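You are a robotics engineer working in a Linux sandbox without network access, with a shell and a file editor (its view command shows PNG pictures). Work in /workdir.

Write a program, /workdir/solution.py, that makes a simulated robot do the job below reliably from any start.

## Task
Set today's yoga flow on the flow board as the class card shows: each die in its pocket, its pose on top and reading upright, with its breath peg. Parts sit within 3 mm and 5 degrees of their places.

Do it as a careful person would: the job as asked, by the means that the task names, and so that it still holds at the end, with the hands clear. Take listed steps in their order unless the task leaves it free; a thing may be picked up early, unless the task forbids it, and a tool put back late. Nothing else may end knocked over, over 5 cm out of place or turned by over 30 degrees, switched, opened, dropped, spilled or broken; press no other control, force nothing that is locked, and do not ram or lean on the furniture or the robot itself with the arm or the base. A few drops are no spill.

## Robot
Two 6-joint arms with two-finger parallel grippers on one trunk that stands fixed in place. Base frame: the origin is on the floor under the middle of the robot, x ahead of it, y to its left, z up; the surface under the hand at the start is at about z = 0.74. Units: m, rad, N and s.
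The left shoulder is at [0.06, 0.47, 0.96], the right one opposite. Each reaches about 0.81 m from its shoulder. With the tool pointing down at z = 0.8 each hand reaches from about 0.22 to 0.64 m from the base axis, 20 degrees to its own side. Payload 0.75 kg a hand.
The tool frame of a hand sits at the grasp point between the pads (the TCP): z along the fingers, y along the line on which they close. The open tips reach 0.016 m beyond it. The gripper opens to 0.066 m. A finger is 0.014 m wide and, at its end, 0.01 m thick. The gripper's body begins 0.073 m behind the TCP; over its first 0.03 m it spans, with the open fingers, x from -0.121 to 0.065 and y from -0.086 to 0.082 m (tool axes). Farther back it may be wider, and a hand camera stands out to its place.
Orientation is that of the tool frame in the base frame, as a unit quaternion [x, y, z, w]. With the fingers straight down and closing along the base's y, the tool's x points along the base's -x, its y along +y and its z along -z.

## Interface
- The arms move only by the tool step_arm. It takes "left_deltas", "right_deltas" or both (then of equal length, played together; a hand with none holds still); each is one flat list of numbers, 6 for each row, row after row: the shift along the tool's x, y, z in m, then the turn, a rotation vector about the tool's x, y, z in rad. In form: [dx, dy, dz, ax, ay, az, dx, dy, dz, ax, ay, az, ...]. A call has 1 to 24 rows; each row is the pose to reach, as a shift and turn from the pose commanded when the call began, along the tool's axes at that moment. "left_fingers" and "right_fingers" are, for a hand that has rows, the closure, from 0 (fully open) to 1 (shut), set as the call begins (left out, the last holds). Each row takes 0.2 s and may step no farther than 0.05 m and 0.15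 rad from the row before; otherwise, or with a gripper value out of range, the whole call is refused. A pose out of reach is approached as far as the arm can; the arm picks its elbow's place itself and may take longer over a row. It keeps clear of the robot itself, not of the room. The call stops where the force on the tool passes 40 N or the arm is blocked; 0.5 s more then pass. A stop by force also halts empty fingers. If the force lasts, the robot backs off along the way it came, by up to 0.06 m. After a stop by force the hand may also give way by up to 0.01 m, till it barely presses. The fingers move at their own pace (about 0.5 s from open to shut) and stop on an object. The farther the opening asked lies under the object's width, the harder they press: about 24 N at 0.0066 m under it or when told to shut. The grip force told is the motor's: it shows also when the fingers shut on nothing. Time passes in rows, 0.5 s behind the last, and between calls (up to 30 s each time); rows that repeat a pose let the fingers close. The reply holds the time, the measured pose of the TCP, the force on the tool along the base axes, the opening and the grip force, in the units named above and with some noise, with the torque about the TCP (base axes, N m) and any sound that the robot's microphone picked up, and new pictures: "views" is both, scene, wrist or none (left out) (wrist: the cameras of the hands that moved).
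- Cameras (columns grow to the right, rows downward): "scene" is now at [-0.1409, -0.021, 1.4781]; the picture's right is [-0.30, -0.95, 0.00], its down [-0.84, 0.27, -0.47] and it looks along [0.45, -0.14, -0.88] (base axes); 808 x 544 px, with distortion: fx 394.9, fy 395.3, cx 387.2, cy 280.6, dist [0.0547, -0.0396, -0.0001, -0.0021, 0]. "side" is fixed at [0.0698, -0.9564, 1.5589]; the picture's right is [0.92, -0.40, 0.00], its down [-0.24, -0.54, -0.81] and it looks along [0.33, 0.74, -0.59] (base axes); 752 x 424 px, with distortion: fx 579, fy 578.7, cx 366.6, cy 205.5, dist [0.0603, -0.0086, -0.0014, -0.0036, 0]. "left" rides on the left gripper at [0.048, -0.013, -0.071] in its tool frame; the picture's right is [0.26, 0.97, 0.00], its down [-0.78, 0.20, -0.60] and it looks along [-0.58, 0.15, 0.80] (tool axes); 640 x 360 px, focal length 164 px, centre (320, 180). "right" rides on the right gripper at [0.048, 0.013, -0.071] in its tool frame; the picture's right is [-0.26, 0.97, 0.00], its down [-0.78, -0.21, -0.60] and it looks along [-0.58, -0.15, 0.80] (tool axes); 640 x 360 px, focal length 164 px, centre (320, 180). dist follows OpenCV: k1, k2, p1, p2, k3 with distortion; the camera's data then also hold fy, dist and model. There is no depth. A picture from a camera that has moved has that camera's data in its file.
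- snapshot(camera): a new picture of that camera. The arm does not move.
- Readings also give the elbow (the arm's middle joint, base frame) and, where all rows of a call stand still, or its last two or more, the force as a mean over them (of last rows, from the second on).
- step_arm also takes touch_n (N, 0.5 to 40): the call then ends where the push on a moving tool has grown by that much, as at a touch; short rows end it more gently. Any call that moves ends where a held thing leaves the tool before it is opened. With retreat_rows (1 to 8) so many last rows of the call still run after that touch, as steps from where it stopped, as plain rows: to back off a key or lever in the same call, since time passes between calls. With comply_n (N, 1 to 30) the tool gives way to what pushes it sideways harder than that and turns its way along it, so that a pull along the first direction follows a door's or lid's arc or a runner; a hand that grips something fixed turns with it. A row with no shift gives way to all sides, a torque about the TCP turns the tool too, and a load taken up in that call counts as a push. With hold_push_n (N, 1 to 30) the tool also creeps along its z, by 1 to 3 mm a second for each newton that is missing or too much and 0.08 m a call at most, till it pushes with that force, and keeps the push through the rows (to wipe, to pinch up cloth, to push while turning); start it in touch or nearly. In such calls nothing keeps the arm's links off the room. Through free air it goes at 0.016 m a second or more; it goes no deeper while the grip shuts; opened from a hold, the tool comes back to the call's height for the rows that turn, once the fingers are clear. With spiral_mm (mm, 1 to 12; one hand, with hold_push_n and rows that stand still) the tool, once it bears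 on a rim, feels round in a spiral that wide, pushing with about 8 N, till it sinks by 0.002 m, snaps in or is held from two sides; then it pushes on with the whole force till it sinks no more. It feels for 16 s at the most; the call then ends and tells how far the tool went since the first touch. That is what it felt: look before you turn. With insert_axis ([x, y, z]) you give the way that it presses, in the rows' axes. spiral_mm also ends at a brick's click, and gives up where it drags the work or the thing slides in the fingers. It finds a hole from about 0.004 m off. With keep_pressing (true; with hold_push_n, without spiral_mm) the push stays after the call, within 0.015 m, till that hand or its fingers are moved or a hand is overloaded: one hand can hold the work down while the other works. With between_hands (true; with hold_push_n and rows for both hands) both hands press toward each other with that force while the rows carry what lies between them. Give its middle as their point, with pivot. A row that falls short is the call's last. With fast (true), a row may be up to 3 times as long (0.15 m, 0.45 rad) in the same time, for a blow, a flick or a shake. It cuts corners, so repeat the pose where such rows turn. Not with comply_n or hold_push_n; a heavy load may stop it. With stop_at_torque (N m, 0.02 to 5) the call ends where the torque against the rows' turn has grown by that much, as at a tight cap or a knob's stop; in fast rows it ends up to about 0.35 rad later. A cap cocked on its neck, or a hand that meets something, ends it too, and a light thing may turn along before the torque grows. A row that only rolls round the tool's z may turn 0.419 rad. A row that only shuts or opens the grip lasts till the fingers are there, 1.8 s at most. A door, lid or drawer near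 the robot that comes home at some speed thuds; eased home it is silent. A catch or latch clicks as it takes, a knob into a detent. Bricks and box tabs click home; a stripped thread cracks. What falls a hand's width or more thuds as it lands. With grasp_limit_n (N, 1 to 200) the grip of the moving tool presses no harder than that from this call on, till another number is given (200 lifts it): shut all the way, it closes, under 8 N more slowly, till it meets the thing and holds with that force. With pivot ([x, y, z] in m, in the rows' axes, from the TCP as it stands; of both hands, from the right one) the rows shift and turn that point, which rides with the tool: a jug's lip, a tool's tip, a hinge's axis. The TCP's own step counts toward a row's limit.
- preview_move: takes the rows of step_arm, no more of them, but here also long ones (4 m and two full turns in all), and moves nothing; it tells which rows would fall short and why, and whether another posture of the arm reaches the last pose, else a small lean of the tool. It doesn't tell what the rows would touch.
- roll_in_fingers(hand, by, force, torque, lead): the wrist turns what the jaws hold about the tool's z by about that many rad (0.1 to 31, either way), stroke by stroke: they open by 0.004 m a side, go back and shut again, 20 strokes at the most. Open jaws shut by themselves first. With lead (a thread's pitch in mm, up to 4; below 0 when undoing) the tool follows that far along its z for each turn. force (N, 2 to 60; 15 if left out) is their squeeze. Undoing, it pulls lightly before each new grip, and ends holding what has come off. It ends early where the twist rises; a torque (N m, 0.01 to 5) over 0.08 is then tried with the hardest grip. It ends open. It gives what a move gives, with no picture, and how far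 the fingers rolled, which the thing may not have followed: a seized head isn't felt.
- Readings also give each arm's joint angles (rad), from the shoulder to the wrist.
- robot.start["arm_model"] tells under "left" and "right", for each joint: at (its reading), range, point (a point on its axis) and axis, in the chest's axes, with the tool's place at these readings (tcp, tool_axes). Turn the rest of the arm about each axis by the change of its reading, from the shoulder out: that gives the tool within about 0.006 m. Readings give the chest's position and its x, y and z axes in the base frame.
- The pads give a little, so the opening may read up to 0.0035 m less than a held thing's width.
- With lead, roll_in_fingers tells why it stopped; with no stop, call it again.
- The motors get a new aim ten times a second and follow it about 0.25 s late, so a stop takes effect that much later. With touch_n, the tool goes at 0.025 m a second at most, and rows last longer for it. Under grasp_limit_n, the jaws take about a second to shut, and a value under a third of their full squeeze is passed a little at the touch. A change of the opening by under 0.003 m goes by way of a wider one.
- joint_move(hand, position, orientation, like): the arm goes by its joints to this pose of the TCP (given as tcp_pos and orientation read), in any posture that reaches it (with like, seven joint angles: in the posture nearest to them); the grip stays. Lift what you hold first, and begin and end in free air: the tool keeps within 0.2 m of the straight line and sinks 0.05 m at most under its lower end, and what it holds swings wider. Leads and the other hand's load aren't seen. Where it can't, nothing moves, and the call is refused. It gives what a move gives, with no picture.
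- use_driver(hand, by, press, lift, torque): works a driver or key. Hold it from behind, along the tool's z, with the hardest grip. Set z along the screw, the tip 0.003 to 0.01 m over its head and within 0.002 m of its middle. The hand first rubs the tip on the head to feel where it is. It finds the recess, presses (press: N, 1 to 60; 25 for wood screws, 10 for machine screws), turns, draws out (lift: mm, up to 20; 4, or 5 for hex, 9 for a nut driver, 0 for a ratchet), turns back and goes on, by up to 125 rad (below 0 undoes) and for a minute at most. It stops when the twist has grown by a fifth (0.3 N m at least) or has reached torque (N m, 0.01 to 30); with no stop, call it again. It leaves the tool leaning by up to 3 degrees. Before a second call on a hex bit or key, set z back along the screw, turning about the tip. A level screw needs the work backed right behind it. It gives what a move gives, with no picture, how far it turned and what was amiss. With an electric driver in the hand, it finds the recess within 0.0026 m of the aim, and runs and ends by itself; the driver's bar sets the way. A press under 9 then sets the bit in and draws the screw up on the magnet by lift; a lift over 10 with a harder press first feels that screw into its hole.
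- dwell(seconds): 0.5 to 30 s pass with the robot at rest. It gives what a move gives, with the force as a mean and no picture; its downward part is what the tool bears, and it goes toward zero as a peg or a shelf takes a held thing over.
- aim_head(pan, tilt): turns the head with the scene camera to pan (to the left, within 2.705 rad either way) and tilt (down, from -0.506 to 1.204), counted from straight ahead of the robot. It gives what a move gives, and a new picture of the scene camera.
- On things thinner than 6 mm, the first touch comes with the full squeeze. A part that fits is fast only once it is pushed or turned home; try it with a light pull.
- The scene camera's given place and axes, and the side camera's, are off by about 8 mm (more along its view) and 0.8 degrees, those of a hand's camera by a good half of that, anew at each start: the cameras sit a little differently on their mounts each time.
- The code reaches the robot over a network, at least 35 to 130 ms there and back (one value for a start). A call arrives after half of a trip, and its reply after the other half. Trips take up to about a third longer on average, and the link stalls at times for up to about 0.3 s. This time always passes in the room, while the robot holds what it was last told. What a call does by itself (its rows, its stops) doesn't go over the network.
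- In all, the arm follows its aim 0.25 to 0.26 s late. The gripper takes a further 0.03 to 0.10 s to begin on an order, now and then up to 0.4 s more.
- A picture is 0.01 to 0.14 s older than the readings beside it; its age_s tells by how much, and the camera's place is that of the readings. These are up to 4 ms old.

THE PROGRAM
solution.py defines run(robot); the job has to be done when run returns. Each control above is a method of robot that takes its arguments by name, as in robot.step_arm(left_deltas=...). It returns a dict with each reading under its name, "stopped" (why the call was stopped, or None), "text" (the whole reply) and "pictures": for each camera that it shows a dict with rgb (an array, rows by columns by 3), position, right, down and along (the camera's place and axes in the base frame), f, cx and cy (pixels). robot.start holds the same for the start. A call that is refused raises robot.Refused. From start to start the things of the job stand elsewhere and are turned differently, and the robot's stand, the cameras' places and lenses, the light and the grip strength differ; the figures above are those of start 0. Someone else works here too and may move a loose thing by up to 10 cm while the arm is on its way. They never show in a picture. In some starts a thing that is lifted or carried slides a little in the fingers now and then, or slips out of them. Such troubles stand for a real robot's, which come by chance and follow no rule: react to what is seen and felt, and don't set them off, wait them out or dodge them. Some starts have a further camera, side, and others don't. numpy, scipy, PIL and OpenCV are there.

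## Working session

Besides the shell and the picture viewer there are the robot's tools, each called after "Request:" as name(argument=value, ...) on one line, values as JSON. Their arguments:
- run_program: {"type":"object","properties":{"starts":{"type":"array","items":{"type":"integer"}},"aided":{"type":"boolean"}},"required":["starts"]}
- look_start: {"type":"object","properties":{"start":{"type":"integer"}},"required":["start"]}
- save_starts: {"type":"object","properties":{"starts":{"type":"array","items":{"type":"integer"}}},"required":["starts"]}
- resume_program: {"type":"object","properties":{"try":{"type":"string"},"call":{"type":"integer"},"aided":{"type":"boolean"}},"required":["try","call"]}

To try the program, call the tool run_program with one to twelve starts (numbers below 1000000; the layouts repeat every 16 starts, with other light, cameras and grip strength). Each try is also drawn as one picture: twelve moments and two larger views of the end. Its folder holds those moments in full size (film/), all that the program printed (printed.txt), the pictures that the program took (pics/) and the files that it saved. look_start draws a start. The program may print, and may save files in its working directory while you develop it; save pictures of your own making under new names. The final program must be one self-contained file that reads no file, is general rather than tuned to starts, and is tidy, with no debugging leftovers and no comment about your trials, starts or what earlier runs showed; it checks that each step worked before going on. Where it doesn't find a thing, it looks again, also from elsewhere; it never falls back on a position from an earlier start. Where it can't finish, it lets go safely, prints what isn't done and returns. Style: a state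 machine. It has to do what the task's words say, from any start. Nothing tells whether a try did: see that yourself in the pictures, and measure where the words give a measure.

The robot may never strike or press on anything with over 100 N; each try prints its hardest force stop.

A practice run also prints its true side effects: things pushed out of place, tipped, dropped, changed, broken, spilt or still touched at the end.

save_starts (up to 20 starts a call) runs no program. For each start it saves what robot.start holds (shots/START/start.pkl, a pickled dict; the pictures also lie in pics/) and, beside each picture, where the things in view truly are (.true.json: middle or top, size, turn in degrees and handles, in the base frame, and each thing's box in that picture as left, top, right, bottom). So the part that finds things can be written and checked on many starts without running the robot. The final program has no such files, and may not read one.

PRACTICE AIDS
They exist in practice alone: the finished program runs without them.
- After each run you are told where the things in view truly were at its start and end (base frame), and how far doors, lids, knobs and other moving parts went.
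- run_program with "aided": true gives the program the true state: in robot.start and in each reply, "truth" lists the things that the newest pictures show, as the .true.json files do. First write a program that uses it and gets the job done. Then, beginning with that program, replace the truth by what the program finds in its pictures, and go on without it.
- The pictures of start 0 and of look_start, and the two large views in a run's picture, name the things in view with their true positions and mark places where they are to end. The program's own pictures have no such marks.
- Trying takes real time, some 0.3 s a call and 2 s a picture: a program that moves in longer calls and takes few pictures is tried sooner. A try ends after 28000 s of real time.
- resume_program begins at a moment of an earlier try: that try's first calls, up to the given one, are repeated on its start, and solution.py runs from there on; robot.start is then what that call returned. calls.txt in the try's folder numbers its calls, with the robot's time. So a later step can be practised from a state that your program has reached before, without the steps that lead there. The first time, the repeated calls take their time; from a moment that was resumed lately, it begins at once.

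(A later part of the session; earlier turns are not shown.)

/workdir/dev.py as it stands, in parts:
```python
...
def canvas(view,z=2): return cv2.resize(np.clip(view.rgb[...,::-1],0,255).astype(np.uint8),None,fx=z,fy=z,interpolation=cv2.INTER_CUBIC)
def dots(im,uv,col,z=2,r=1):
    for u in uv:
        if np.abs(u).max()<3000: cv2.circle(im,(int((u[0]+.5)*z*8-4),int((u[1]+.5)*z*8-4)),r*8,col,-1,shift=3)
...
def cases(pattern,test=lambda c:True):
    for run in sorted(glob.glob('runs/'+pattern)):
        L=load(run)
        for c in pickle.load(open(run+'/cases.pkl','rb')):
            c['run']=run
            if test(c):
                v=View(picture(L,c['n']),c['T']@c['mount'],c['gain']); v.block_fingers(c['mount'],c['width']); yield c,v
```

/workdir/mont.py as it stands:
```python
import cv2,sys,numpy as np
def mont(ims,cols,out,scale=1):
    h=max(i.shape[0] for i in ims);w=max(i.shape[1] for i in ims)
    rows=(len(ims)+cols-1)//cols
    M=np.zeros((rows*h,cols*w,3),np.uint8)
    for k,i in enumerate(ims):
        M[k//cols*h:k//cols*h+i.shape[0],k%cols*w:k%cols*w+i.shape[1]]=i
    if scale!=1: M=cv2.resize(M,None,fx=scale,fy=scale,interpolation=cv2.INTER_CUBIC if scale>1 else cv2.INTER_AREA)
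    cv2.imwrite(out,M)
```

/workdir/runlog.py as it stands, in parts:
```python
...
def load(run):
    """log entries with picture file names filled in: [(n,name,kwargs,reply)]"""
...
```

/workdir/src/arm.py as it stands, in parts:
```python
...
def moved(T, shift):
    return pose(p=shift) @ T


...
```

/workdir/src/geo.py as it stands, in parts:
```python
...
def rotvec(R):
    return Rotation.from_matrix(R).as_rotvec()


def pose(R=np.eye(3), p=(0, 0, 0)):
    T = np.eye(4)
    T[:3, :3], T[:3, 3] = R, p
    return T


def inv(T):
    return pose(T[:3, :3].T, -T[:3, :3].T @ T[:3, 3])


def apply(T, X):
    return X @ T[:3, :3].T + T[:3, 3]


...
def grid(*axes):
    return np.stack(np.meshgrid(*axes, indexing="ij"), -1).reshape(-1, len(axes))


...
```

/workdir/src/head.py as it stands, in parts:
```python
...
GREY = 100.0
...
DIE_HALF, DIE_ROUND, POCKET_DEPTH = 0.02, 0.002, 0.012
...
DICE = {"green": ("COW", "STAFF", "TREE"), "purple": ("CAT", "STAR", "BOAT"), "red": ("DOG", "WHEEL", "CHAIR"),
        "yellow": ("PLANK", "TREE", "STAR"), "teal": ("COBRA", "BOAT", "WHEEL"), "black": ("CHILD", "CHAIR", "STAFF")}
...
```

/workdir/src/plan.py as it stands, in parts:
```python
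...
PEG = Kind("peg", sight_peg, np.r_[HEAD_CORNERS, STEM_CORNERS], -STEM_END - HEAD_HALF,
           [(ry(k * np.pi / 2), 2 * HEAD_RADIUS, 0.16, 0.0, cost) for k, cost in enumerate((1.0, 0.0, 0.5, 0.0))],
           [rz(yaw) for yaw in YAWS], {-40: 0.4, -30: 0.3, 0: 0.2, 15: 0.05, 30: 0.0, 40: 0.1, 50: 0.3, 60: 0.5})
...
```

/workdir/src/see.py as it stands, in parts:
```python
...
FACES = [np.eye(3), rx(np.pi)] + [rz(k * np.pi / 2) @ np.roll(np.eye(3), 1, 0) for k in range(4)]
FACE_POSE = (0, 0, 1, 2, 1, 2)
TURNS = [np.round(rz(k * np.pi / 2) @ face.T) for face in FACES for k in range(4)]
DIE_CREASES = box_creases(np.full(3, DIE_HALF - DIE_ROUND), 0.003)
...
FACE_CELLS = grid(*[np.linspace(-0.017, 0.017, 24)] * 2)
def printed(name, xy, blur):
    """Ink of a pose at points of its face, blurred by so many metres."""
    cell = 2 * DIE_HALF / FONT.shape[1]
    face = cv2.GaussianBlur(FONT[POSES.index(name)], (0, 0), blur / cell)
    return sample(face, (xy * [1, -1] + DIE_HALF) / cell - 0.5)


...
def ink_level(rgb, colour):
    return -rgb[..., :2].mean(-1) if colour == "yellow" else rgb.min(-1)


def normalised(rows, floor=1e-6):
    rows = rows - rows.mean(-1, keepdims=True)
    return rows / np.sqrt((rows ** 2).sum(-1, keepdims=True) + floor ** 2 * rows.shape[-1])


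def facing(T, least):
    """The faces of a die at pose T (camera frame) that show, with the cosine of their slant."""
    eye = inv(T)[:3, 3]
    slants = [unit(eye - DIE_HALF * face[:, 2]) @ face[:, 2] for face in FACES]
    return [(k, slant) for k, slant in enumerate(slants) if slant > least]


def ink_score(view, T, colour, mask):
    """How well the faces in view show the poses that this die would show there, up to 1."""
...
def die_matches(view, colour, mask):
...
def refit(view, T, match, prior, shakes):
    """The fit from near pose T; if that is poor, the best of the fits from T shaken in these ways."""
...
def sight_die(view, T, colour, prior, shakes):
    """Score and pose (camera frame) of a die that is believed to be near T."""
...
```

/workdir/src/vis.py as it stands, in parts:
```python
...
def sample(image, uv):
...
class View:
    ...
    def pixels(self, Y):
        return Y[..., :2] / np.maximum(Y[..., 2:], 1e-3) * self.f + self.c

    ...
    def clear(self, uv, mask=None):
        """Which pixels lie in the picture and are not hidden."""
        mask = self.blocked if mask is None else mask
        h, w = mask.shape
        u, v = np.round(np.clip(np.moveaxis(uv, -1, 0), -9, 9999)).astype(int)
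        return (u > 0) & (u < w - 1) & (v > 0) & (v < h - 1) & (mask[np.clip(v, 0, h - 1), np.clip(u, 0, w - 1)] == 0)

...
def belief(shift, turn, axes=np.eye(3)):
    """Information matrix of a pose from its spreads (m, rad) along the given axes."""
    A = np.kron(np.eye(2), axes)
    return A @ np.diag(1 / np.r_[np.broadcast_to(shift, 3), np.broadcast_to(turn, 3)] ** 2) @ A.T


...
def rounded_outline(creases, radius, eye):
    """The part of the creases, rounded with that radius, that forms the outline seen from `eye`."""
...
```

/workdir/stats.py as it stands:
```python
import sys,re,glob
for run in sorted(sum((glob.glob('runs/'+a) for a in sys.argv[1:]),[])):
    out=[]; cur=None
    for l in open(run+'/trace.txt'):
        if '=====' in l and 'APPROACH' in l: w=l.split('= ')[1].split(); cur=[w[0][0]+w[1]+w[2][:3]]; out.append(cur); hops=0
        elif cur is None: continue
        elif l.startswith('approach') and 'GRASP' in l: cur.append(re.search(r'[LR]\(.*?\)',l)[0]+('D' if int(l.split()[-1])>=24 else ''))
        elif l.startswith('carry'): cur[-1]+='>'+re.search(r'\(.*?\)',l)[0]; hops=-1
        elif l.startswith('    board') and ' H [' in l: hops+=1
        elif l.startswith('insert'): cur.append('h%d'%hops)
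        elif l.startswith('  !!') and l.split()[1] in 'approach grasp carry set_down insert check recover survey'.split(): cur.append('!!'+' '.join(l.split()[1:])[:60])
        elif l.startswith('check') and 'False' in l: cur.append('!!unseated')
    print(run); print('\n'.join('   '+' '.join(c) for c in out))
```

View /workdir/v/a.png

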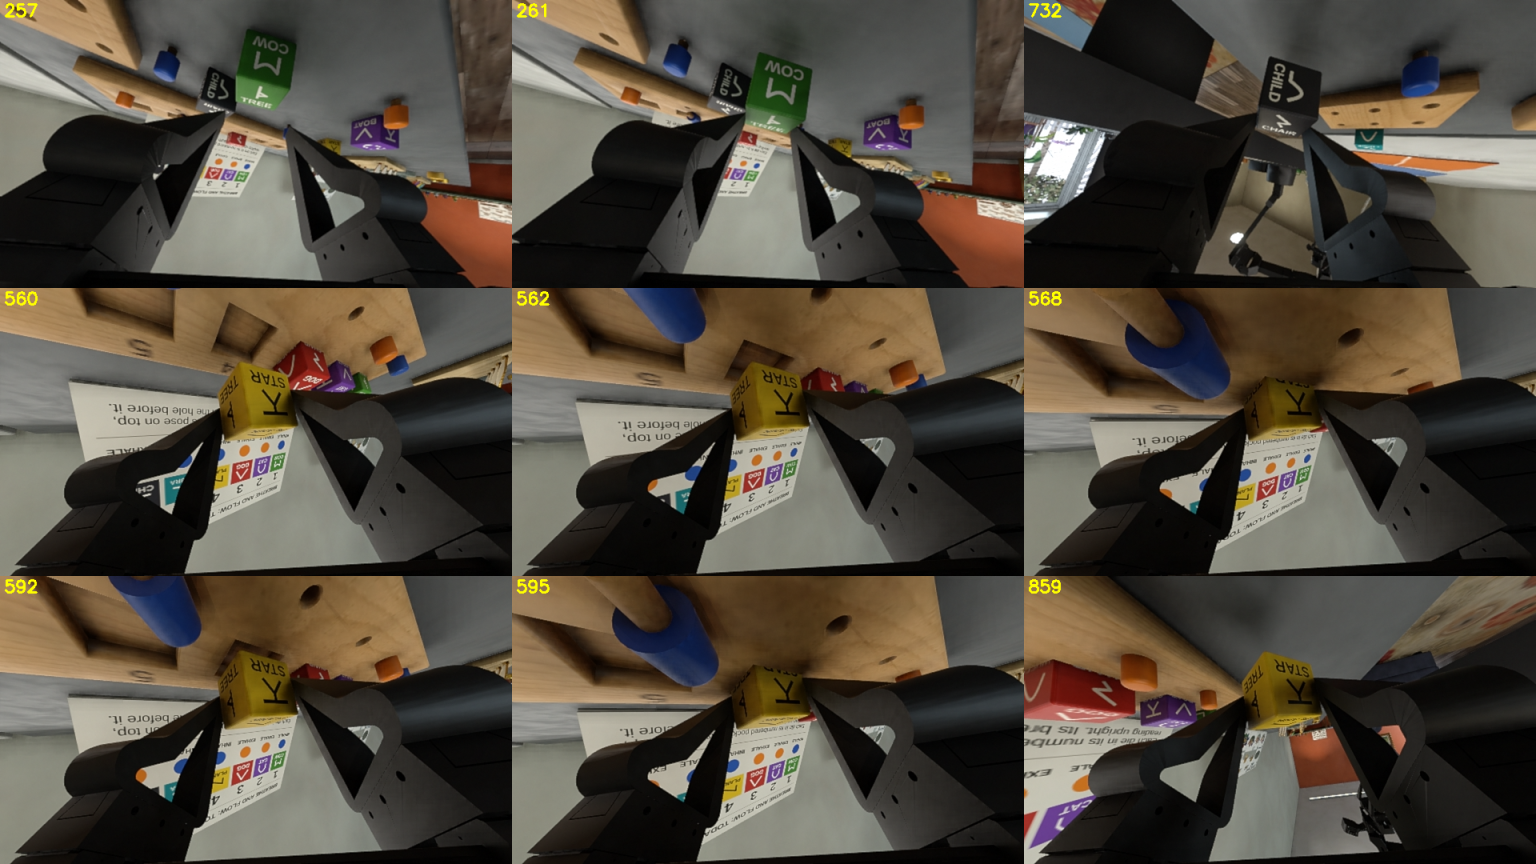

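```bash
cd /workdir && cat src/vis.py
```

```text
# ---------------------------------------------------------------- pictures and model fitting

def camera_mount(hand):
    """Nominal pose of a hand's camera in the tool frame."""
    s = SIDE[hand]
    axes = np.array([[-s * 0.2567, 0.9665, 0], [-0.7754, -s * 0.2060, -0.5970], [-0.5770, -s * 0.1533, 0.8022]]).T
    return pose(rot(rotvec(axes)), [0.048, s * 0.0128, -0.071])


def picture_pose(picture):
    axes = np.c_[picture["right"], picture["down"], picture["along"]]
    return pose(rot(rotvec(axes)), picture["position"])


def sample(image, uv):
    flat = np.clip(uv, -1e4, 1e4).reshape(-1, 1, 2).astype(np.float32)
    if not len(flat):
        return np.zeros(uv.shape[:-1] + image.shape[2:], np.float32)
    parts = [cv2.remap(image, part, None, cv2.INTER_LINEAR, borderMode=cv2.BORDER_REPLICATE)
             for part in np.array_split(flat, len(flat) // 30000 + 1)]
    return np.concatenate(parts).reshape(uv.shape[:-1] + image.shape[2:])


def finger_points(shape, width, side):
    """Points given as (x, distance outward from the tip's face, z) in mm, placed on one finger."""
    return (np.asarray(shape) * 1e-3 + [0, width / 2, 0]) * [1, side, 1]


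class View:
    """One picture as a pinhole camera at pose T; `blocked` marks what the fingers hide."""

    def __init__(self, picture, T, gain=1.0):
        rgb = np.ascontiguousarray(picture["rgb"])
        self.f = np.array([picture["f"], picture.get("fy", picture["f"])], float)
        self.c = np.array([picture["cx"], picture["cy"]], float)
        if picture.get("dist") is not None:
            K = np.array([[self.f[0], 0, self.c[0]], [0, self.f[1], self.c[1]], [0, 0, 1]])
            rgb = cv2.undistort(rgb, K, np.asarray(picture["dist"], float))
        self.rgb = cv2.GaussianBlur(rgb.astype(np.float32), (0, 0), 0.6) * np.float32(gain)
        self.T = T
        self.blocked = np.zeros(rgb.shape[:2], np.uint8)
        self.maps = {}

    def pixels(self, Y):
        return Y[..., :2] / np.maximum(Y[..., 2:], 1e-3) * self.f + self.c

    def project(self, X):
        return self.pixels(apply(inv(self.T), X))

    def on_plane(self, uv, z):
        """Where the rays through these pixels meet the level plane at height z."""
        rays = np.concatenate([(uv - self.c) / self.f, np.ones(np.shape(uv)[:-1] + (1,))], -1) @ self.T[:3, :3].T
        return self.T[:3, 3] + rays * ((z - self.T[2, 3]) / np.minimum(rays[..., 2:], -1e-3))

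    def draw(self, mask, Y):
        """Fills the outline of the convex body with corners Y (camera frame) into the mask."""
        Y = Y[Y[:, 2] > 0.004]
        if len(Y) > 2:
            hull = cv2.convexHull(np.clip(self.pixels(Y), -4000, 4000).astype(np.float32))
            cv2.fillConvexPoly(mask, np.round(hull * 4).astype(np.int32), 1, shift=2)
        return mask

    def block_fingers(self, mount, width):
        for side in (-1, 1):
            for piece in FINGER_PIECES:
                self.draw(self.blocked, apply(inv(mount), finger_points(piece, width, side)))
        self.blocked = cv2.dilate(self.blocked, np.ones((3, 3), np.uint8))

    def clear(self, uv, mask=None):
        """Which pixels lie in the picture and are not hidden."""
        mask = self.blocked if mask is None else mask
        h, w = mask.shape
        u, v = np.round(np.clip(np.moveaxis(uv, -1, 0), -9, 9999)).astype(int)
        return (u > 0) & (u < w - 1) & (v > 0) & (v < h - 1) & (mask[np.clip(v, 0, h - 1), np.clip(u, 0, w - 1)] == 0)

    def colour(self, name):
        """How much each pixel looks like that material, from 0 to 1."""
        if name not in self.maps:
            if "hsv" not in self.maps:
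                self.maps["hsv"] = cv2.cvtColor(cv2.GaussianBlur(self.rgb, (0, 0), 0.5), cv2.COLOR_RGB2HSV)
            self.maps[name] = likeness(self.maps["hsv"], name)
            if name == "orange":
                self.maps[name] = with_blurred_rim(self.maps[name], self.colour("wood"))
        return self.maps[name]


def ramp(x, low, high):
    return np.clip((x - low) / (high - low + 1e-12), 0, 1)


def likeness(hsv, name):
    hue, sat, value = hsv[..., 0], hsv[..., 1], hsv[..., 2]
    if name == "black":
        return ramp(value, 0.72 * GREY, 0.5 * GREY) * ramp(sat, 0.6, 0.45)
    if name == "grey":
        return ramp(sat, 0.24, 0.14) * ramp(value, 0.25 * GREY, 0.45 * GREY)
    centre, spread, pale, deep = COLOURS[name]
    off = np.abs((hue - centre + 180) % 360 - 180)
    if name == "orange":
        sat = sat - np.interp(value / GREY, (0.4, 1.2, 2.0), (0.92, 0.7, 0.53)) + 0.02 * np.clip(29 - hue, -6, 4)
    return ramp(off, spread + 4, spread - 2) * ramp(sat, pale, deep) * ramp(value, 0.12 * GREY, 0.25 * GREY)


def with_blurred_rim(orange, wood):
    """Blur turns the rim of an orange patch into the colour of wood; wood itself is wider than such a rim."""
    rim = cv2.morphologyEx(wood * (orange < 0.5), cv2.MORPH_TOPHAT, np.ones((5, 5), np.uint8))
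    return np.maximum(orange, rim * cv2.dilate(orange, np.ones((3, 3), np.uint8)))


def image_normals(view, T, X, along, toward):
    """Pixels of edge points X and the picture's unit normals of the edges, on the side of `toward`."""
    Y = apply(T, X)
    uv = view.pixels(Y)
    t = unit(view.pixels(Y + 1e-4 * along @ T[:3, :3].T) - uv)
    n = np.c_[-t[:, 1], t[:, 0]]
    n *= np.sign(((view.pixels(Y + 1e-4 * toward @ T[:3, :3].T) - uv) * n).sum(1))[:, None]
    return uv, n, Y[:, 2] > 0.012


def scan_lines(uv, n, reach):
    steps = np.arange(-reach - 2, reach + 2.01, 0.5)
    return steps, uv[:, None] + steps[None, :, None] * n[:, None]


def strongest(steps, strength, reach):
    """Sub-pixel place and height of the best peak of each scan line, near peaks preferred."""
    offsets = steps[1:-1]
    weighted = strength * (np.abs(offsets) <= reach + 0.01) * (1 - 0.3 * (offsets / reach) ** 2)
    i = np.clip(weighted.argmax(1), 1, len(offsets) - 2)
    rows = np.arange(len(i))
    a, b, c = strength[rows, i - 1], strength[rows, i], strength[rows, i + 1]
    shift = 0.25 * (a - c) / np.minimum(a - 2 * b + c, -1e-9)
    return offsets[i] + np.clip(shift, -0.5, 0.5), b * (np.abs(shift) < 0.5) * (weighted.max(1) > 0)


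def bright_edges(view, T, X, along, bright, reach, mask, least=0.035):
    """Matches edge points to steps in brightness that rise toward `bright`."""
    uv, n, ahead = image_normals(view, T, X, along, bright)
    steps, lines = scan_lines(uv, n, reach)
    seen = ahead & view.clear(uv, mask)
    level = sample(view.rgb, lines)[..., :2].mean(-1)
    free = view.clear(lines, mask)
    rise = (level[:, 2:] - level[:, :-2]) / (level.max(1, keepdims=True) + 10) * (free[:, 2:] & free[:, :-2])
    offset, height = strongest(steps, rise, reach)
    return X[seen], (uv + offset[:, None] * n)[seen], n[seen], ramp(height, least * 0.6, least * 2)[seen]


def colour_edges(view, T, X, along, outward, reach, mask, name):
    """Matches outline points to the places where the material `name` ends."""
    uv, n, ahead = image_normals(view, T, X, along, outward)
    steps, lines = scan_lines(uv, n, reach)
    seen = ahead & view.clear(uv, mask) & view.clear(uv + 1.5 * n, mask)
    rgb = sample(view.rgb, lines)
    member = view.colour(name)
    ends = sample(member, lines[:, 1:-1] - 1.75 * n[:, None]) - sample(member, lines[:, 1:-1] + 1.75 * n[:, None])
    change = rgb[:, 2:] - rgb[:, :-2]
    if name != "black":
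        change = change - 0.7 * change.mean(-1, keepdims=True)
    free = view.clear(lines, mask)
    strength = np.linalg.norm(change, axis=-1) * ramp(ends, 0.1, 0.45) * (free[:, 2:] & free[:, :-2])
    offset, height = strongest(steps, strength, reach)
    return X[seen], (uv + offset[:, None] * n)[seen], n[seen], ramp(height, 0.01 * GREY, 0.04 * GREY)[seen]


def any_edges(view, T, X, along, outward, reach, mask):
    """Matches outline points to any change of colour or brightness."""
    uv, n, ahead = image_normals(view, T, X, along, outward)
    steps, lines = scan_lines(uv, n, reach)
    seen = ahead & view.clear(uv, mask)
    rgb, free = sample(view.rgb, lines), view.clear(lines, mask)
    change = np.linalg.norm(rgb[:, 2:] - rgb[:, :-2], axis=-1) / (rgb.max((1, 2))[:, None] + 10)
    offset, height = strongest(steps, change * (free[:, 2:] & free[:, :-2]), reach)
    return X[seen], (uv + offset[:, None] * n)[seen], n[seen], ramp(height, 0.04, 0.14)[seen]


def joined(*matches):
    return [np.concatenate(part) for part in zip(*matches)]


def weighted(match, factor):
    return match[:3] + (match[3] * factor,)


def belief(shift, turn, axes=np.eye(3)):
    """Information matrix of a pose from its spreads (m, rad) along the given axes."""
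    A = np.kron(np.eye(2), axes)
    return A @ np.diag(1 / np.r_[np.broadcast_to(shift, 3), np.broadcast_to(turn, 3)] ** 2) @ A.T


class Fit:
    """A model's pose in the camera frame, with how well the picture bore it out."""

    def __init__(self, T, support, count, information):
        self.T, self.support, self.count, self.information = T, support, count, information


def fit_pose(view, T, match, reaches, prior, pivot, expected=None):
    """Robust least squares on the matches; `prior` ties the pose to `expected`, turning about `pivot`."""
    expected = T if expected is None else expected
    centre = pose(p=pivot)
    fit = Fit(T, 0.0, 0, prior)
    for reach in reaches:
        X, uv, n, w = match(T, reach)
        if len(X) < 6:
            return Fit(T, 0.0, 0, prior)
        scale = max(0.5, reach / 4)
        for _ in range(4):
            Y = apply(T, X)
            r = ((view.pixels(Y) - uv) * n).sum(1)
            g = n * view.f / Y[:, 2:]
            g = np.c_[g, -(g * Y[:, :2]).sum(1) / Y[:, 2]]
            J = np.c_[g, np.cross(Y - pivot, g)]
            weight = w / (1 + (r / scale) ** 2) ** 2 / (2 * scale) ** 2
            H = J.T @ (J * weight[:, None]) + prior
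            e = untwist(inv(centre) @ T @ inv(expected) @ centre)
            T = centre @ twist(-np.linalg.solve(H, J.T @ (weight * r) + prior @ e)) @ inv(centre) @ T
        good = (np.abs(r) < 0.9) & (w > 0.02)
        fit = Fit(T, good.mean(), int(good.sum()), H)
    return fit


def fit_mount(view, hand, width):
    """Pose of the camera in the tool frame, from the outline of the finger tips."""
    X, along, outward = [], [], []
    for side in (-1, 1):
        for a, b, count, first, last in FINGER_OUTLINE:
            a, b = finger_points([a, b], width, side)
            X.append(a + (b - a) * np.linspace(first, last, count)[:, None])
            along.append(np.tile(unit(b - a), (count, 1)))
            outward.append(-side * np.cross(along[-1], X[-1] - camera_mount(hand)[:3, 3]))
    X, along, outward = np.concatenate(X), np.concatenate(along), unit(np.concatenate(outward))
    T = inv(camera_mount(hand))
    _, n, _ = image_normals(view, T, X, along, outward)
    shifts = grid(*[np.linspace(-0.012, 0.012, 21)] * 3)
    uv = view.pixels(apply(T, X) + shifts[:, None])
    level = np.log(view.rgb.mean(2) + 12)
    score = np.clip(sample(level, uv + 2 * n) - sample(level, uv - 2 * n), -0.5, 0.7).mean(1)
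    T = pose(p=shifts[score.argmax()]) @ T
    fit = fit_pose(view, T, lambda T, reach: bright_edges(view, T, X, along, outward, reach, view.blocked),
                   (3, 2, 2), belief(0.01, 0.002), apply(T, TIP))
    return inv(fit.T), fit.support


# ---------------------------------------------------------------- outlines of the things

def box_creases(half, spacing):
    """Points on a box's twelve edges, with the normals of the two faces that meet there."""
    rows = []
    for k in range(3):
        i, j = (k + 1) % 3, (k + 2) % 3
        count = max(2, int(2 * half[k] / spacing))
        for t in (np.arange(count) + 0.5) / count * 2 - 1:
            for si, sj in ((1, 1), (1, -1), (-1, 1), (-1, -1)):
                a, b = si * np.eye(3)[i], sj * np.eye(3)[j]
                rows.append([(a + b + t * np.eye(3)[k]) * half, a, b])
    return np.moveaxis(np.array(rows), 1, 0)


def rounded_outline(creases, radius, eye):
    """The part of the creases, rounded with that radius, that forms the outline seen from `eye`."""
    X, a, b = creases
    along = np.cross(a, b)
    n = unit(np.cross(along, X - eye))
    n *= np.sign((n * (a + b)).sum(1))[:, None]
    keep = ((n * a).sum(1) >= 0) & ((n * b).sum(1) >= 0)
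    return (X + radius * n)[keep], along[keep], n[keep]


def board_rims():
    """Points on the rims of the pockets and holes, with the direction away from the opening."""
    rows = []
    for slot in range(SLOTS):
        for angle in np.arange(4) * np.pi / 2:
            for t in np.linspace(-0.85, 0.85, 10):
                rows.append([pocket_point(slot) + rz(angle) @ [POCKET_HALF, t * POCKET_HALF, 0], rz(angle)[:, 0], [0] * 3])
        for angle in np.arange(16) * np.pi / 8:
            rows.append([hole_point(slot) + HOLE_RADIUS * rz(angle)[:, 0], rz(angle)[:, 0], [1] * 3])
    X, away, hole = np.moveaxis(np.array(rows, float), 1, 0)
    return X, away, hole[:, 0] > 0


def pocket_point(slot):
    return np.array([(slot - 2.5) * PITCH, POCKET_V, 0])


def hole_point(slot):
    return np.array([(slot - 2.5) * PITCH, HOLE_V, 0])


BOARD_RIMS = board_rims()
BOARD_CREASES = box_creases(BOARD_HALF - BOARD_ROUND, 0.007)
BOARD_CREASES[0] -= [0, 0, BOARD_HALF[2]]


def board_matches(view, mask):
    """The board's frame lies in the middle of its top, x from slot 1 to 6 and y toward the numbers."""
    def match(T, reach):
        eye = inv(T)[:3, 3]
        X, away, hole = BOARD_RIMS
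        overhung = ((eye - X) * away).sum(1) > 0.03 * eye[2]
        along = np.cross(away, UP)
        return joined(
            bright_edges(view, T, X[overhung], along[overhung], away[overhung], reach, mask),
            weighted(bright_edges(view, T, *(part[hole & ~overhung] for part in (X, along, away)), reach, mask), 0.4),
            weighted(colour_edges(view, T, *rounded_outline(BOARD_CREASES, BOARD_ROUND, eye), reach, mask, "wood"), 0.5))
    return match
```

```bash
cd /workdir && cat > t47.py <<'E'
from dev import *
ims=[]
for c,v in cases('014_start34',lambda c:c['n'] in (261,732,568,859,560)):
    T0=inv(c['mount'])@c['H']
    slides = grid((-0.006, 0, 0.006), [0], (-0.006, 0, 0.006), [0], (-0.3, 0, 0.3), [0]) @ np.kron(np.eye(2), c['mount'][:3, :3])
    prior = belief((0.004, 0.0015, 0.004), (0.04, 0.08, 0.04), c['mount'][:3, :3].T)
    fit=refit(v,T0,die_matches(v,c['colour'],v.blocked),prior,slides)
    s,T=sight_die(v,T0,c['colour'],prior,slides)
    print(c['n'],s,fit.support,fit.count,ink_score(v,fit.T,c['colour'],v.blocked),ink_score(v,T0,c['colour'],v.blocked),(c['H'][:3,3]*1e3),(c['mount']@T)[:3,3]*1e3,np.degrees(rotvec((T@inv(T0))[:3,:3])))
    im=canvas(v,4)
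    for TT,col in((T0,(0,0,255)),(T,(0,255,0))):
        X=rounded_outline(DIE_CREASES, DIE_ROUND, inv(TT)[:3, 3])[0]; dots(im,v.pixels(apply(TT,X)),col,4,2)
    ims.append(im[200:800,1000:1700])
mont(ims,3,'v/a.png',.7)
E
python3 t47.py
```

```text
261 0.0577289209017604 0.27710843373493976 23 0.17211261614731946 0.029866288913130135 [  3.1   0.   11.2] [ 6.8 -0.2 13.1] [-93.3  62.6  45. ]
560 0.46875069031034233 0.7128712871287128 72 0.46875069031034233 0.46970469843834073 [ 3.4 -0.1 12.8] [ 3.4 -0.1 12.9] [-0.2  0.1  0.2]
568 0.3066763230025069 0.43137254901960786 44 0.5301861855310831 0.5257537210340741 [ 3.4 -0.1 12.9] [  3.6   0.1  12.6] [ 0.7  0.2 -0.1]
732 0.11214779647415553 0.34444444444444444 31 0.3105631286984379 0.11445824763600154 [ 4.1 -0.  11.2] [-1.5 -0.7  6.5] [ 0.9  0.7  0.5]
859 0.3701738653114225 0.93 93 0.3701738653114225 0.2833652124017237 [  4.   0.  12.] [ 2.6 -0.2 12. ] [-0.2 -0.5  0. ]
```

View /workdir/v/a.png

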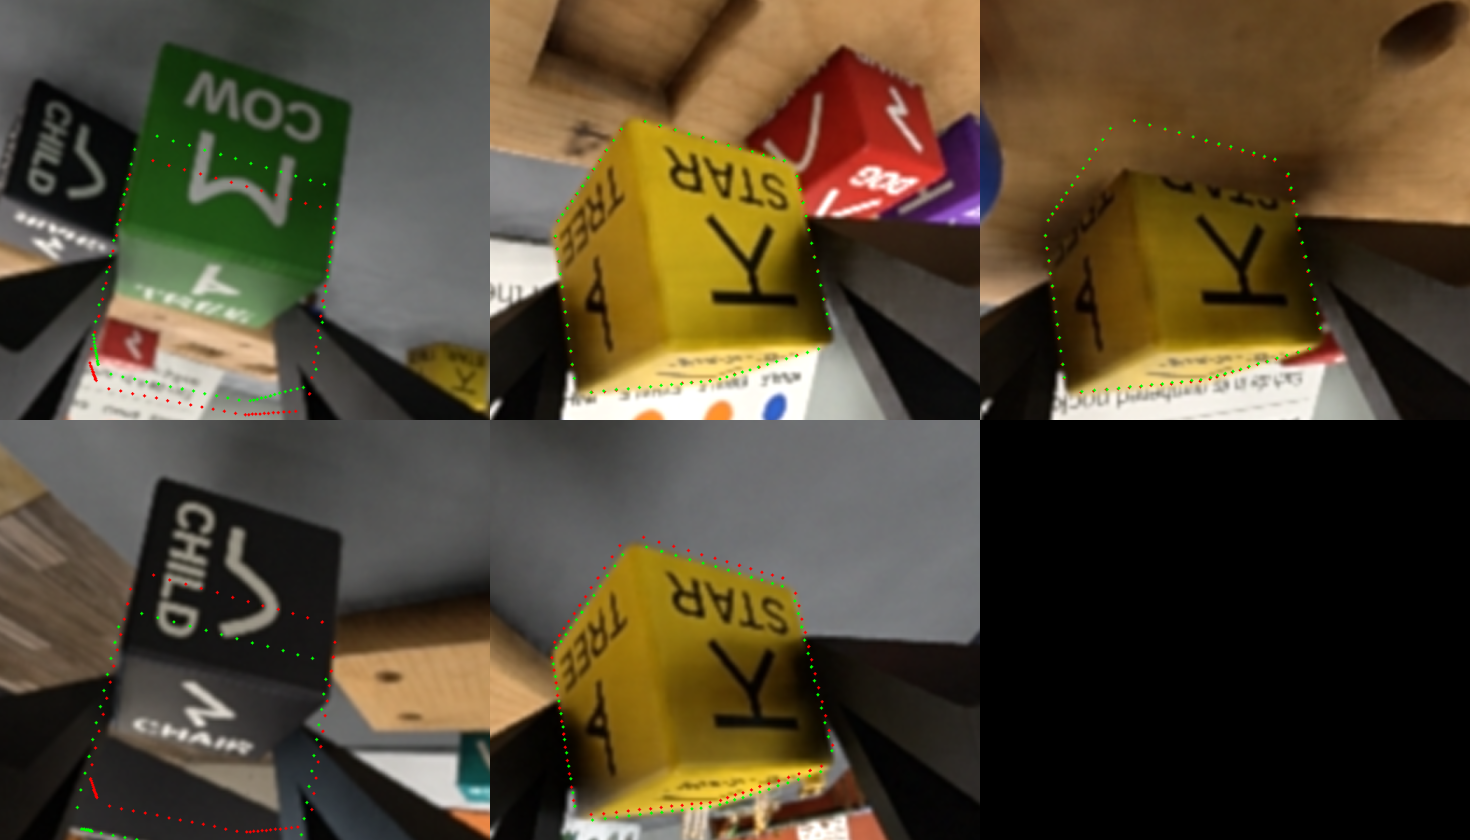

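```bash
cd /workdir && cat > t48.py <<'E'
from dev import *
import collections
old=ink_score
def new(view, T, colour, mask, sig=4):
    total = weights = 0.0
    for k, slant in facing(T, 0.15):
        uv = view.pixels(apply(T, np.c_[FACE_CELLS, np.full(len(FACE_CELLS), DIE_HALF)] @ FACES[k].T))
        free = view.clear(uv, mask)
        if free.mean() > 0.3:
            blur = max(0.0006, 0.7 * T[2, 3] / view.f[0] / np.sqrt(slant))
            def hp(x):
                g=lambda y:cv2.GaussianBlur(y.reshape(24,24).astype(np.float32),(0,0),sig).ravel()
                return (x-g(x*free)/(g(free)+1e-6))[free]
            wanted = printed(DICE[colour][FACE_POSE[k]], FACE_CELLS, blur)
            weight = free.mean() * slant ** 1.5
            total += weight * normalised(hp(wanted)) @ normalised(hp(ink_level(sample(view.rgb, uv), colour)), 0.02 * GREY)
            weights += weight
    return total / (weights + 0.02)
R=collections.defaultdict(list)
for c,v in cases('01[234]_*',lambda c:c['kind']=='die' and c['n']%3==0):
    W=c['W']; T0=inv(v.T)@W
    fit=refit(v,T0,die_matches(v,c['colour'],v.blocked),belief(.004,.08),[])
    if fit.support<.55: continue
    row=[]
    for f in (old,lambda *a:new(*a,2.5),lambda *a:new(*a,4)):
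        s=np.array([f(v,fit.T@pose(t),c['colour'],v.blocked) for t in TURNS]); o=np.sort(s)[::-1]
        row+= [o[0],o[2]]
    R[c['colour']].append(row)
np.set_printoptions(precision=2)
for k,r in R.items():
    r=np.array(r); print(k,len(r),'min',r.min(0)[::2],'p10',np.percentile(r,10,0)[::2],'med',np.median(r,0),'third max',r.max(0)[1::2])
E
python3 t48.py
```

```text
Traceback (most recent call last):
  File "/workdir/t48.py", line 20, in <module>
    for c,v in cases('01[234]_*',lambda c:c['kind']=='die' and c['n']%3==0):
               ~~~~~^^^^^^^^^^^^^^^^^^^^^^^^^^^^^^^^^^^^^^^^^^^^^^^^^^^^^^^
  File "/workdir/dev.py", line 36, in cases
    for c in pickle.load(open(run+'/cases.pkl','rb')):
                         ~~~~^^^^^^^^^^^^^^^^^^^^^^^
FileNotFoundError: [Errno 2] No such file or directory: 'runs/012_start13/cases.pkl'
```

```bash
cd /workdir && sed -i "s/'01\[234\]_\*'/'01[34]_*'/" t48.py && python3 t48.py; nproc
```

```text
green 45 min [ 0.68  0.7   0.68] p10 [ 0.83  0.82  0.83] med [ 0.88  0.43  0.87  0.39  0.89  0.42] third max [ 0.52  0.46  0.48]
purple 34 min [ 0.77  0.8   0.8 ] p10 [ 0.82  0.85  0.87] med [ 0.9   0.48  0.9   0.36  0.91  0.43] third max [ 0.59  0.54  0.56]
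black 66 min [ 0.63  0.62  0.62] p10 [ 0.82  0.79  0.8 ] med [ 0.85  0.29  0.83  0.23  0.85  0.23] third max [ 0.59  0.48  0.5 ]
teal 61 min [ 0.66  0.74  0.74] p10 [ 0.81  0.78  0.8 ] med [ 0.84  0.42  0.85  0.36  0.87  0.39] third max [ 0.58  0.53  0.55]
red 61 min [ 0.8   0.8   0.82] p10 [ 0.86  0.87  0.88] med [ 0.9   0.56  0.9   0.51  0.91  0.55] third max [ 0.76  0.67  0.73]
yellow 70 min [ 0.46  0.61  0.63] p10 [ 0.5   0.77  0.75] med [ 0.8   0.28  0.84  0.23  0.84  0.27] third max [ 0.41  0.44  0.45]
2
```

```bash
cd /workdir && python3 stats.py '014_start29' | cut -c1-200; grep -n "no way to grip" -B4 runs/014_start29/trace.txt | cut -c1-200 | head -24; grep -h -o "d \[[^]]*\] \[[^]]*\]" runs/01[34]_*/trace.txt | python3 -c "
import sys,re,numpy as np
A=np.array([[float(x) for x in re.findall(r'-?[\d.]+',l)] for l in sys.stdin])
n=np.linalg.norm(A[:,:3],axis=1); a=np.linalg.norm(A[:,3:],axis=1)
print(len(A)); print(A[(n>3)|(a>6)])"
```

```text
runs/014_start29
   p1gre L(2,45)>(0,-30) L(1,15)>(11,15) h12
   p2pur L(-44,0)>(-79,-3) h12
   p6bla L(-9,-15)>(30,55) L(-104,45)D>(-33,45) !!insert #246 the black die does not go into pocket 6
   h1blu !!approach #258 no way to grip the blue peg
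   h2ora L(-142,30)>(24,27) h12
   h4blu L(-98,30)>(-65,27) !!insert #406 the blue peg does not go into hole 4
   h3ora L(-67,30)>(-65,26) h12
   h1blu L(-40,15)>(-20,12) !!recover #480 the left arm stopped: stopped in row 1 (left ha
   p6bla L(40,45)D>(-35,46) h2
   p5tea L(81,55)>(-89,-32) !!set_down #521 the left arm stopped: stopped in row 7 (left h !!recover #525 the left arm stopped: stopped in row 7 (left ha
   h6ora L(-68,40)>(-20,37) h12
   p4yel L(-61,15)>(-80,15) h12
   p3red L(-54,-30)>(-165,60) L(-165,15)>(-80,15) h12
   h4blu !!approach #709 no way to grip the blue peg
   h4blu !!approach #718 no way to grip the blue peg
   h1blu
   p5tea L(78,15)>(-44,14) L(45,30)>(-81,30) h2
   h4blu !!approach #769 no way to grip the blue peg
   h4blu !!approach #778 no way to grip the blue peg
   h4blu !!approach #787 no way to grip the blue peg
   h5blu R(36,40)>(75,36) L(-97,30)>(-36,26) h13
   h4blu !!approach #870 no way to grip the blue peg
   h4blu !!approach #879 no way to grip the blue peg
198-recover #251 t=428 ->SURVEY 
199-survey #255 t=438 ->CHOOSE red yel tea bla blu blu blu ora ora ora board [ 593.4  221.9] -80.3 spots 6
200-choose #255 t=438 ->APPROACH =========== hole 1 blue at [ 368.4  136.6  761.5]
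201-    locate #258 [  6.1  -0.4 -11.4] [  0.   0. -10.]
202:  !! approach #258 no way to grip the blue peg
--
563-check #703 t=1220 ->SURVEY True
564-survey #706 t=1227 ->CHOOSE tea blu blu blu board [ 587.6  223.6] -81.3 spots 9
565-choose #706 t=1227 ->APPROACH =========== hole 4 blue at [ 368.3  136.9  761.6]
566-    locate #709 [  6.3  -0.4 -11.5] [  0.   0. -10.]
567:  !! approach #709 no way to grip the blue peg
568-recover #711 t=1246 ->SURVEY 
569-survey #715 t=1254 ->CHOOSE tea blu blu blu board [ 587.6  223.6] -81.3 spots 9
570-choose #715 t=1254 ->APPROACH =========== hole 4 blue at [ 368.4  136.6  761.6]
571-    locate #718 [  5.9  -0.2 -11.4] [  0.  -0. -10.]
572:  !! approach #718 no way to grip the blue peg
--
613-check #762 t=1362 ->SURVEY True
614-survey #766 t=1371 ->CHOOSE blu blu board [ 587.6  223.6] -81.3 spots 9
615-choose #766 t=1371 ->APPROACH =========== hole 4 blue at [ 368.4  136.7  761.6]
616-    locate #769 [  6.2  -0.5 -11.4] [ -0.   0. -10.]
617:  !! approach #769 no way to grip the blue peg
618-recover #771 t=1389 ->SURVEY 
619-survey #775 t=1398 ->CHOOSE blu blu board [ 587.6  223.6] -81.3 spots 9
1475
[[ 2.3 -0.   2.6  1.3 -0.3  0.6]
 [-2.3 -0.3  8.3  0.5 -6.  -1.2]
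 [ 2.6 -0.1  4.2  0.9 -0.3 -0. ]
 [ 0.5  0.1  3.3  0.2 -1.5  0.4]
 [ 1.7 -0.1  3.1 -0.1 -1.   0.9]
 [ 0.3 -0.2 -0.9  0.   6.  -0.1]
 [-0.2  0.1  0.5  0.1 -6.6  0.1]
 [ 2.7  0.1  4.6 -0.1  0.9  0.6]
 [ 0.7  0.1  4.5  0.3 -3.3  0.3]
 [ 2.8 -0.   3.8  0.3  3.3 -0.1]
 [-0.4  0.2  4.  -0.4 -2.6 -0.2]
 [-2.8 -0.   4.1  0.1 -4.7  0.3]
 [ 0.9  0.   3.4 -0.  -1.4  0.3]
 [ 0.4 -0.2  3.4 -0.1  7.4 -0.1]
 [ 2.   0.1  3.3  0.4  3.8 -0.3]
 [ 2.  -0.2  2.7  0.6  3.3  0. ]]
```

```bash
cd /workdir && cat sim.py | head -80; cat > t49.py <<'E'
from dev import *
from runlog import Replay
print(PEG.tilts.round(2)*57.3)
for s in PEG.swings: 
    if s[0]!=s[2]: print(s[:4],round(np.degrees(s[4])),end='; ')
E
python3 t49.py
```

```text
# kinematic rehearsal of the planner on the saved surveys
from dev import *
def world(run):
    L=pickle.load(open(run+'/log.pkl','rb')); s=int(run.split('start')[1])
    rep=[r for tag,n,k,r in L if n=='aim_head'][0]
    class R:
        start=pickle.load(open(f'shots/{s%16}/start.pkl','rb')); Refused=RuntimeError
        def aim_head(**k): return rep
    j=Job(R); j.park=lambda a:None
    for a in j.arms: a.q=a.joints(tool(PARK[a.hand])); a.swing=lambda T:None; a.lessons=4
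    assert j.read() is State.SURVEY; j.survey()
    tb=[t for t in rep['truth'] if 'board' in t['name']][0]
    for a in j.arms: a.offsets[6:8]=j.board[:2,3]-tb['centre'][:2]; a.offsets[0]=SIDE[a.hand]*0*wrap(heading(j.board[:3,0])-np.radians(tb['yaw']))
    return j
def desc(a,G): 
    z=G[:3,2]; y=G[:3,1]; yaw=heading(np.cross(y,UP)); tilt=np.degrees(np.arctan2(z@rz(yaw)[:,0],-z[2]))
    return '%s(%d,%d)'%(a.hand[0].upper(),np.degrees(yaw),round(tilt))
if __name__=='__main__':
  for run in sorted(glob.glob(sys.argv[1]),key=lambda r:int(r.split('start')[1])%16):
    t0=time.time(); j=world(run); print('layout',int(run.split('start')[1])%16,'spots',len(j.spots),'parts',len(j.loose)); n=0
    while True:
        j.searches=9
        if j.choose() is not State.APPROACH: break
        out='  %-9s %-6s'%(j.place.name,j.part.colour); p=j.part
        for k in range(5):
            c,a,G,h=j.planner.pick(p.W)
            if a is None: out+=' NOPICK'; j.place.tries=99; break
            op=p.kind.opening(h); pts=gripper_points(a.hand,op); n+=1
            r=route(a,moved(G,HOVER*UP),j.terrain(),pts); out+=' | %.2f %s%s r%.1f%s'%(c,desc(a,G),'D'*(h>=24),j.planner.terrain.risk(apply(G,pts)),' NOROUTE'*(r is None))
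            a.q=a.joints(moved(G,HOVER*UP)); H=p.kind.gripped(inv(G)@p.W); W,final=j.planner.put(a,H,h)
            if W is None: out+=' NOPUT'; j.place.tries=99; break
            G=W@inv(H); r=route(a,moved(G,HOVER*UP),j.terrain(p),np.r_[pts,apply(H,p.kind.corners)])
            out+=' > %s r%.1f s%.2f%s'%(desc(a,G),j.planner.terrain.risk(apply(G,pts)),strain(a.hand,a.joints(G)),' NOROUTE'*(r is None)); a.q=a.joints(moved(G,HOVER*UP))
            p.W=p.kind.resting(levelled(W)[:3,:3],W[:3,3])
            if final:
                j.place.filled=True; j.loose.remove(p)
                if route(a,tool(PARK[a.hand]),j.terrain(),gripper_points(a.hand,.066)) is None: out+=' NOPARK'
                a.q=a.joints(tool(PARK[a.hand])); break
            out+=' [%d]'%np.degrees(gap(W,levelled(W))[1]) if p.kind is DIE else ' [%d]'%np.degrees(np.arccos(np.clip(W[2,2],-1,1)))
        print(out)
    print('  undone',[p.name for p in j.places if not p.filled],'grasps',n,'%.0fs'%(time.time()-t0))
[-40.1 -29.8   0.   14.9  29.8  40.1  49.9  60.2]
(0, 0, 3, 6) 0; (0, 1, 3, 7) 0; (0, 6, 1, 0) 0; (0, 7, 1, 1) 0; (1, 0, 0, 6) 0; (1, 1, 0, 7) 0; (1, 6, 2, 0) 0; (1, 7, 2, 1) 0; (2, 0, 1, 6) 0; (2, 1, 1, 7) 0; (2, 6, 3, 0) 0; (2, 7, 3, 1) 0; (3, 0, 2, 6) 0; (3, 1, 2, 7) 0; (3, 6, 0, 0) 0; (3, 7, 0, 1) 0; 
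```

```bash
cd /workdir && cat > moved.py <<'E'
# list when things moved (aided runs): python3 moved.py RUN
import sys,numpy as np
from runlog import load
L=load(sys.argv[1]); known=[]
for n,name,k,r in L:
    if isinstance(r,str) or not r.get('truth'): continue
    out=[]
    for t in r['truth']:
        c=np.array(t['centre'])
        if not any(a==t['name'] and np.linalg.norm(b-c)<.004 for a,b in known):
            known.append((t['name'],c))
            if n>3 and c[2]<.785: out.append('%s%s t%d'%(t['name'][:9],(c*1e3).round().astype(int),t.get('tilt',0)))
    if out: print(n,name,' '.join(out))
E
python3 moved.py 014_start29 | cut -c1-200 | head -50; grep -n "^choose\|^approach\|^carry" runs/014_start29/trace.txt | head -24 | cut -c1-120
```

```text
5 step_arm white pet[514 617 784] t2
9 step_arm orange sw[ 477 -511  743] t0
37 step_arm green pos[321  40 766] t15
38 step_arm green pos[327  39 760] t0
43 step_arm blue brea[361 119 755] t180
51 step_arm green pos[573 369 777] t1
54 step_arm green pos[572 370 781] t0
63 step_arm white pet[514 673 784] t2
86 step_arm green pos[570 370 774] t0
104 step_arm purple po[583 303 778] t1
131 step_arm purple po[583 302 774] t1
156 step_arm black pos[371  52 765] t20
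157 step_arm black pos[366  49 760] t0
171 step_arm black pos[632  35 782] t0
174 step_arm black pos[631  35 778] t0
186 step_arm flow boar[583 200 753] t0
189 step_arm black pos[628  35 781] t1
192 step_arm black pos[625  35 777] t1
195 step_arm black pos[623  35 783] t0
249 step_arm black pos[370  50 760] t1
277 step_arm orange br[525 295 776] t3
280 step_arm orange br[525 294 780] t3
283 step_arm orange br[525 295 771] t3
284 step_arm purple po[579 303 774] t0
302 step_arm flow boar[579 200 753] t0
331 step_arm blue brea[545 160 776] t3
343 step_arm blue brea[544 161 780] t3
346 step_arm blue brea[544 161 772] t3
377 step_arm blue brea[541 165 781] t3
409 step_arm blue brea[456 118 757] t3
426 step_arm orange br[534 230 781] t3
429 step_arm orange br[533 228 776] t3
436 step_arm green pos[566 372 774] t0 orange br[521 296 770] t0
461 step_arm orange br[531 229 772] t4
478 step_arm blue brea[509 364 771] t4
502 step_arm black pos[618  37 780] t1
503 step_arm black pos[618  37 774] t1
521 step_arm teal pose[327 345 765] t19
522 joint_move teal pose[336 343 760] t0
543 step_arm orange br[564  28 776] t3
544 step_arm flow boar[575 202 753] t0
549 step_arm orange br[562  28 772] t3
570 step_arm orange br[560  27 777] t5
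597 step_arm yellow po[595 171 777] t1
650 step_arm red pose [331 183 760] t0
664 step_arm red pose [585 238 780] t1
668 step_arm purple po[575 305 774] t0
670 step_arm red pose [585 239 774] t1
685 step_arm red pose [586 239 784] t1
738 step_arm teal pose[444  75 760] t1
12:choose #23 t=57 ->APPROACH =========== pocket 1 green at [ 345.9  210.3  760. ]
14:approach #29 t=79 ->GRASP L(2,45)@[ 341  209  772] hold 13
20:carry #36 t=91 ->SET_DOWN L(0,-30)@[ 344   60  773]
25:approach #42 t=100 ->GRASP L(1,15)@[ 342   57  773] hold 3
31:carry #48 t=110 ->INSERT L(11,15)@[ 586  391  787]
66:choose #93 t=177 ->APPROACH =========== pocket 2 purple at [ 380.3  383.3  759.9]
68:approach #95 t=187 ->GRASP L(-44,0)@[ 385  381  773] hold 0
74:carry #101 t=196 ->INSERT L(-79,-3)@[ 598  319  789]
109:choose #146 t=268 ->APPROACH =========== pocket 6 black at [ 453.4  128.2  759.9]
111:approach #149 t=282 ->GRASP L(-9,-15)@[ 461  127  770] hold 11
117:carry #155 t=292 ->SET_DOWN L(30,55)@[ 378   66  775]
122:approach #162 t=308 ->GRASP L(-104,45)@[ 382   73  772] hold 27
128:carry #168 t=318 ->INSERT L(-33,45)@[ 643   60  786]
200:choose #255 t=438 ->APPROACH =========== hole 1 blue at [ 368.4  136.6  761.5]
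205:choose #264 t=468 ->APPROACH =========== hole 2 orange at [ 319.3  122.8  760.8]
207:approach #267 t=480 ->GRASP L(-142,30)@[ 323  123  774] hold 0
213:carry #274 t=496 ->INSERT L(24,27)@[ 536  315  789]
248:choose #319 t=564 ->APPROACH =========== hole 4 blue at [ 453.8   52.4  760.8]
250:approach #322 t=577 ->GRASP L(-98,30)@[ 455   55  773] hold 0
256:carry #328 t=586 ->INSERT L(-65,27)@[ 558  184  791]
328:choose #414 t=699 ->APPROACH =========== hole 3 orange at [ 399.3 -108.2  760.5]
330:approach #417 t=718 ->GRASP L(-67,30)@[ 400 -107  774] hold 0
336:carry #423 t=730 ->INSERT L(-65,26)@[ 544  252  789]
371:choose #468 t=798 ->APPROACH =========== hole 1 blue at [ 470.   139.8  760.8]
```

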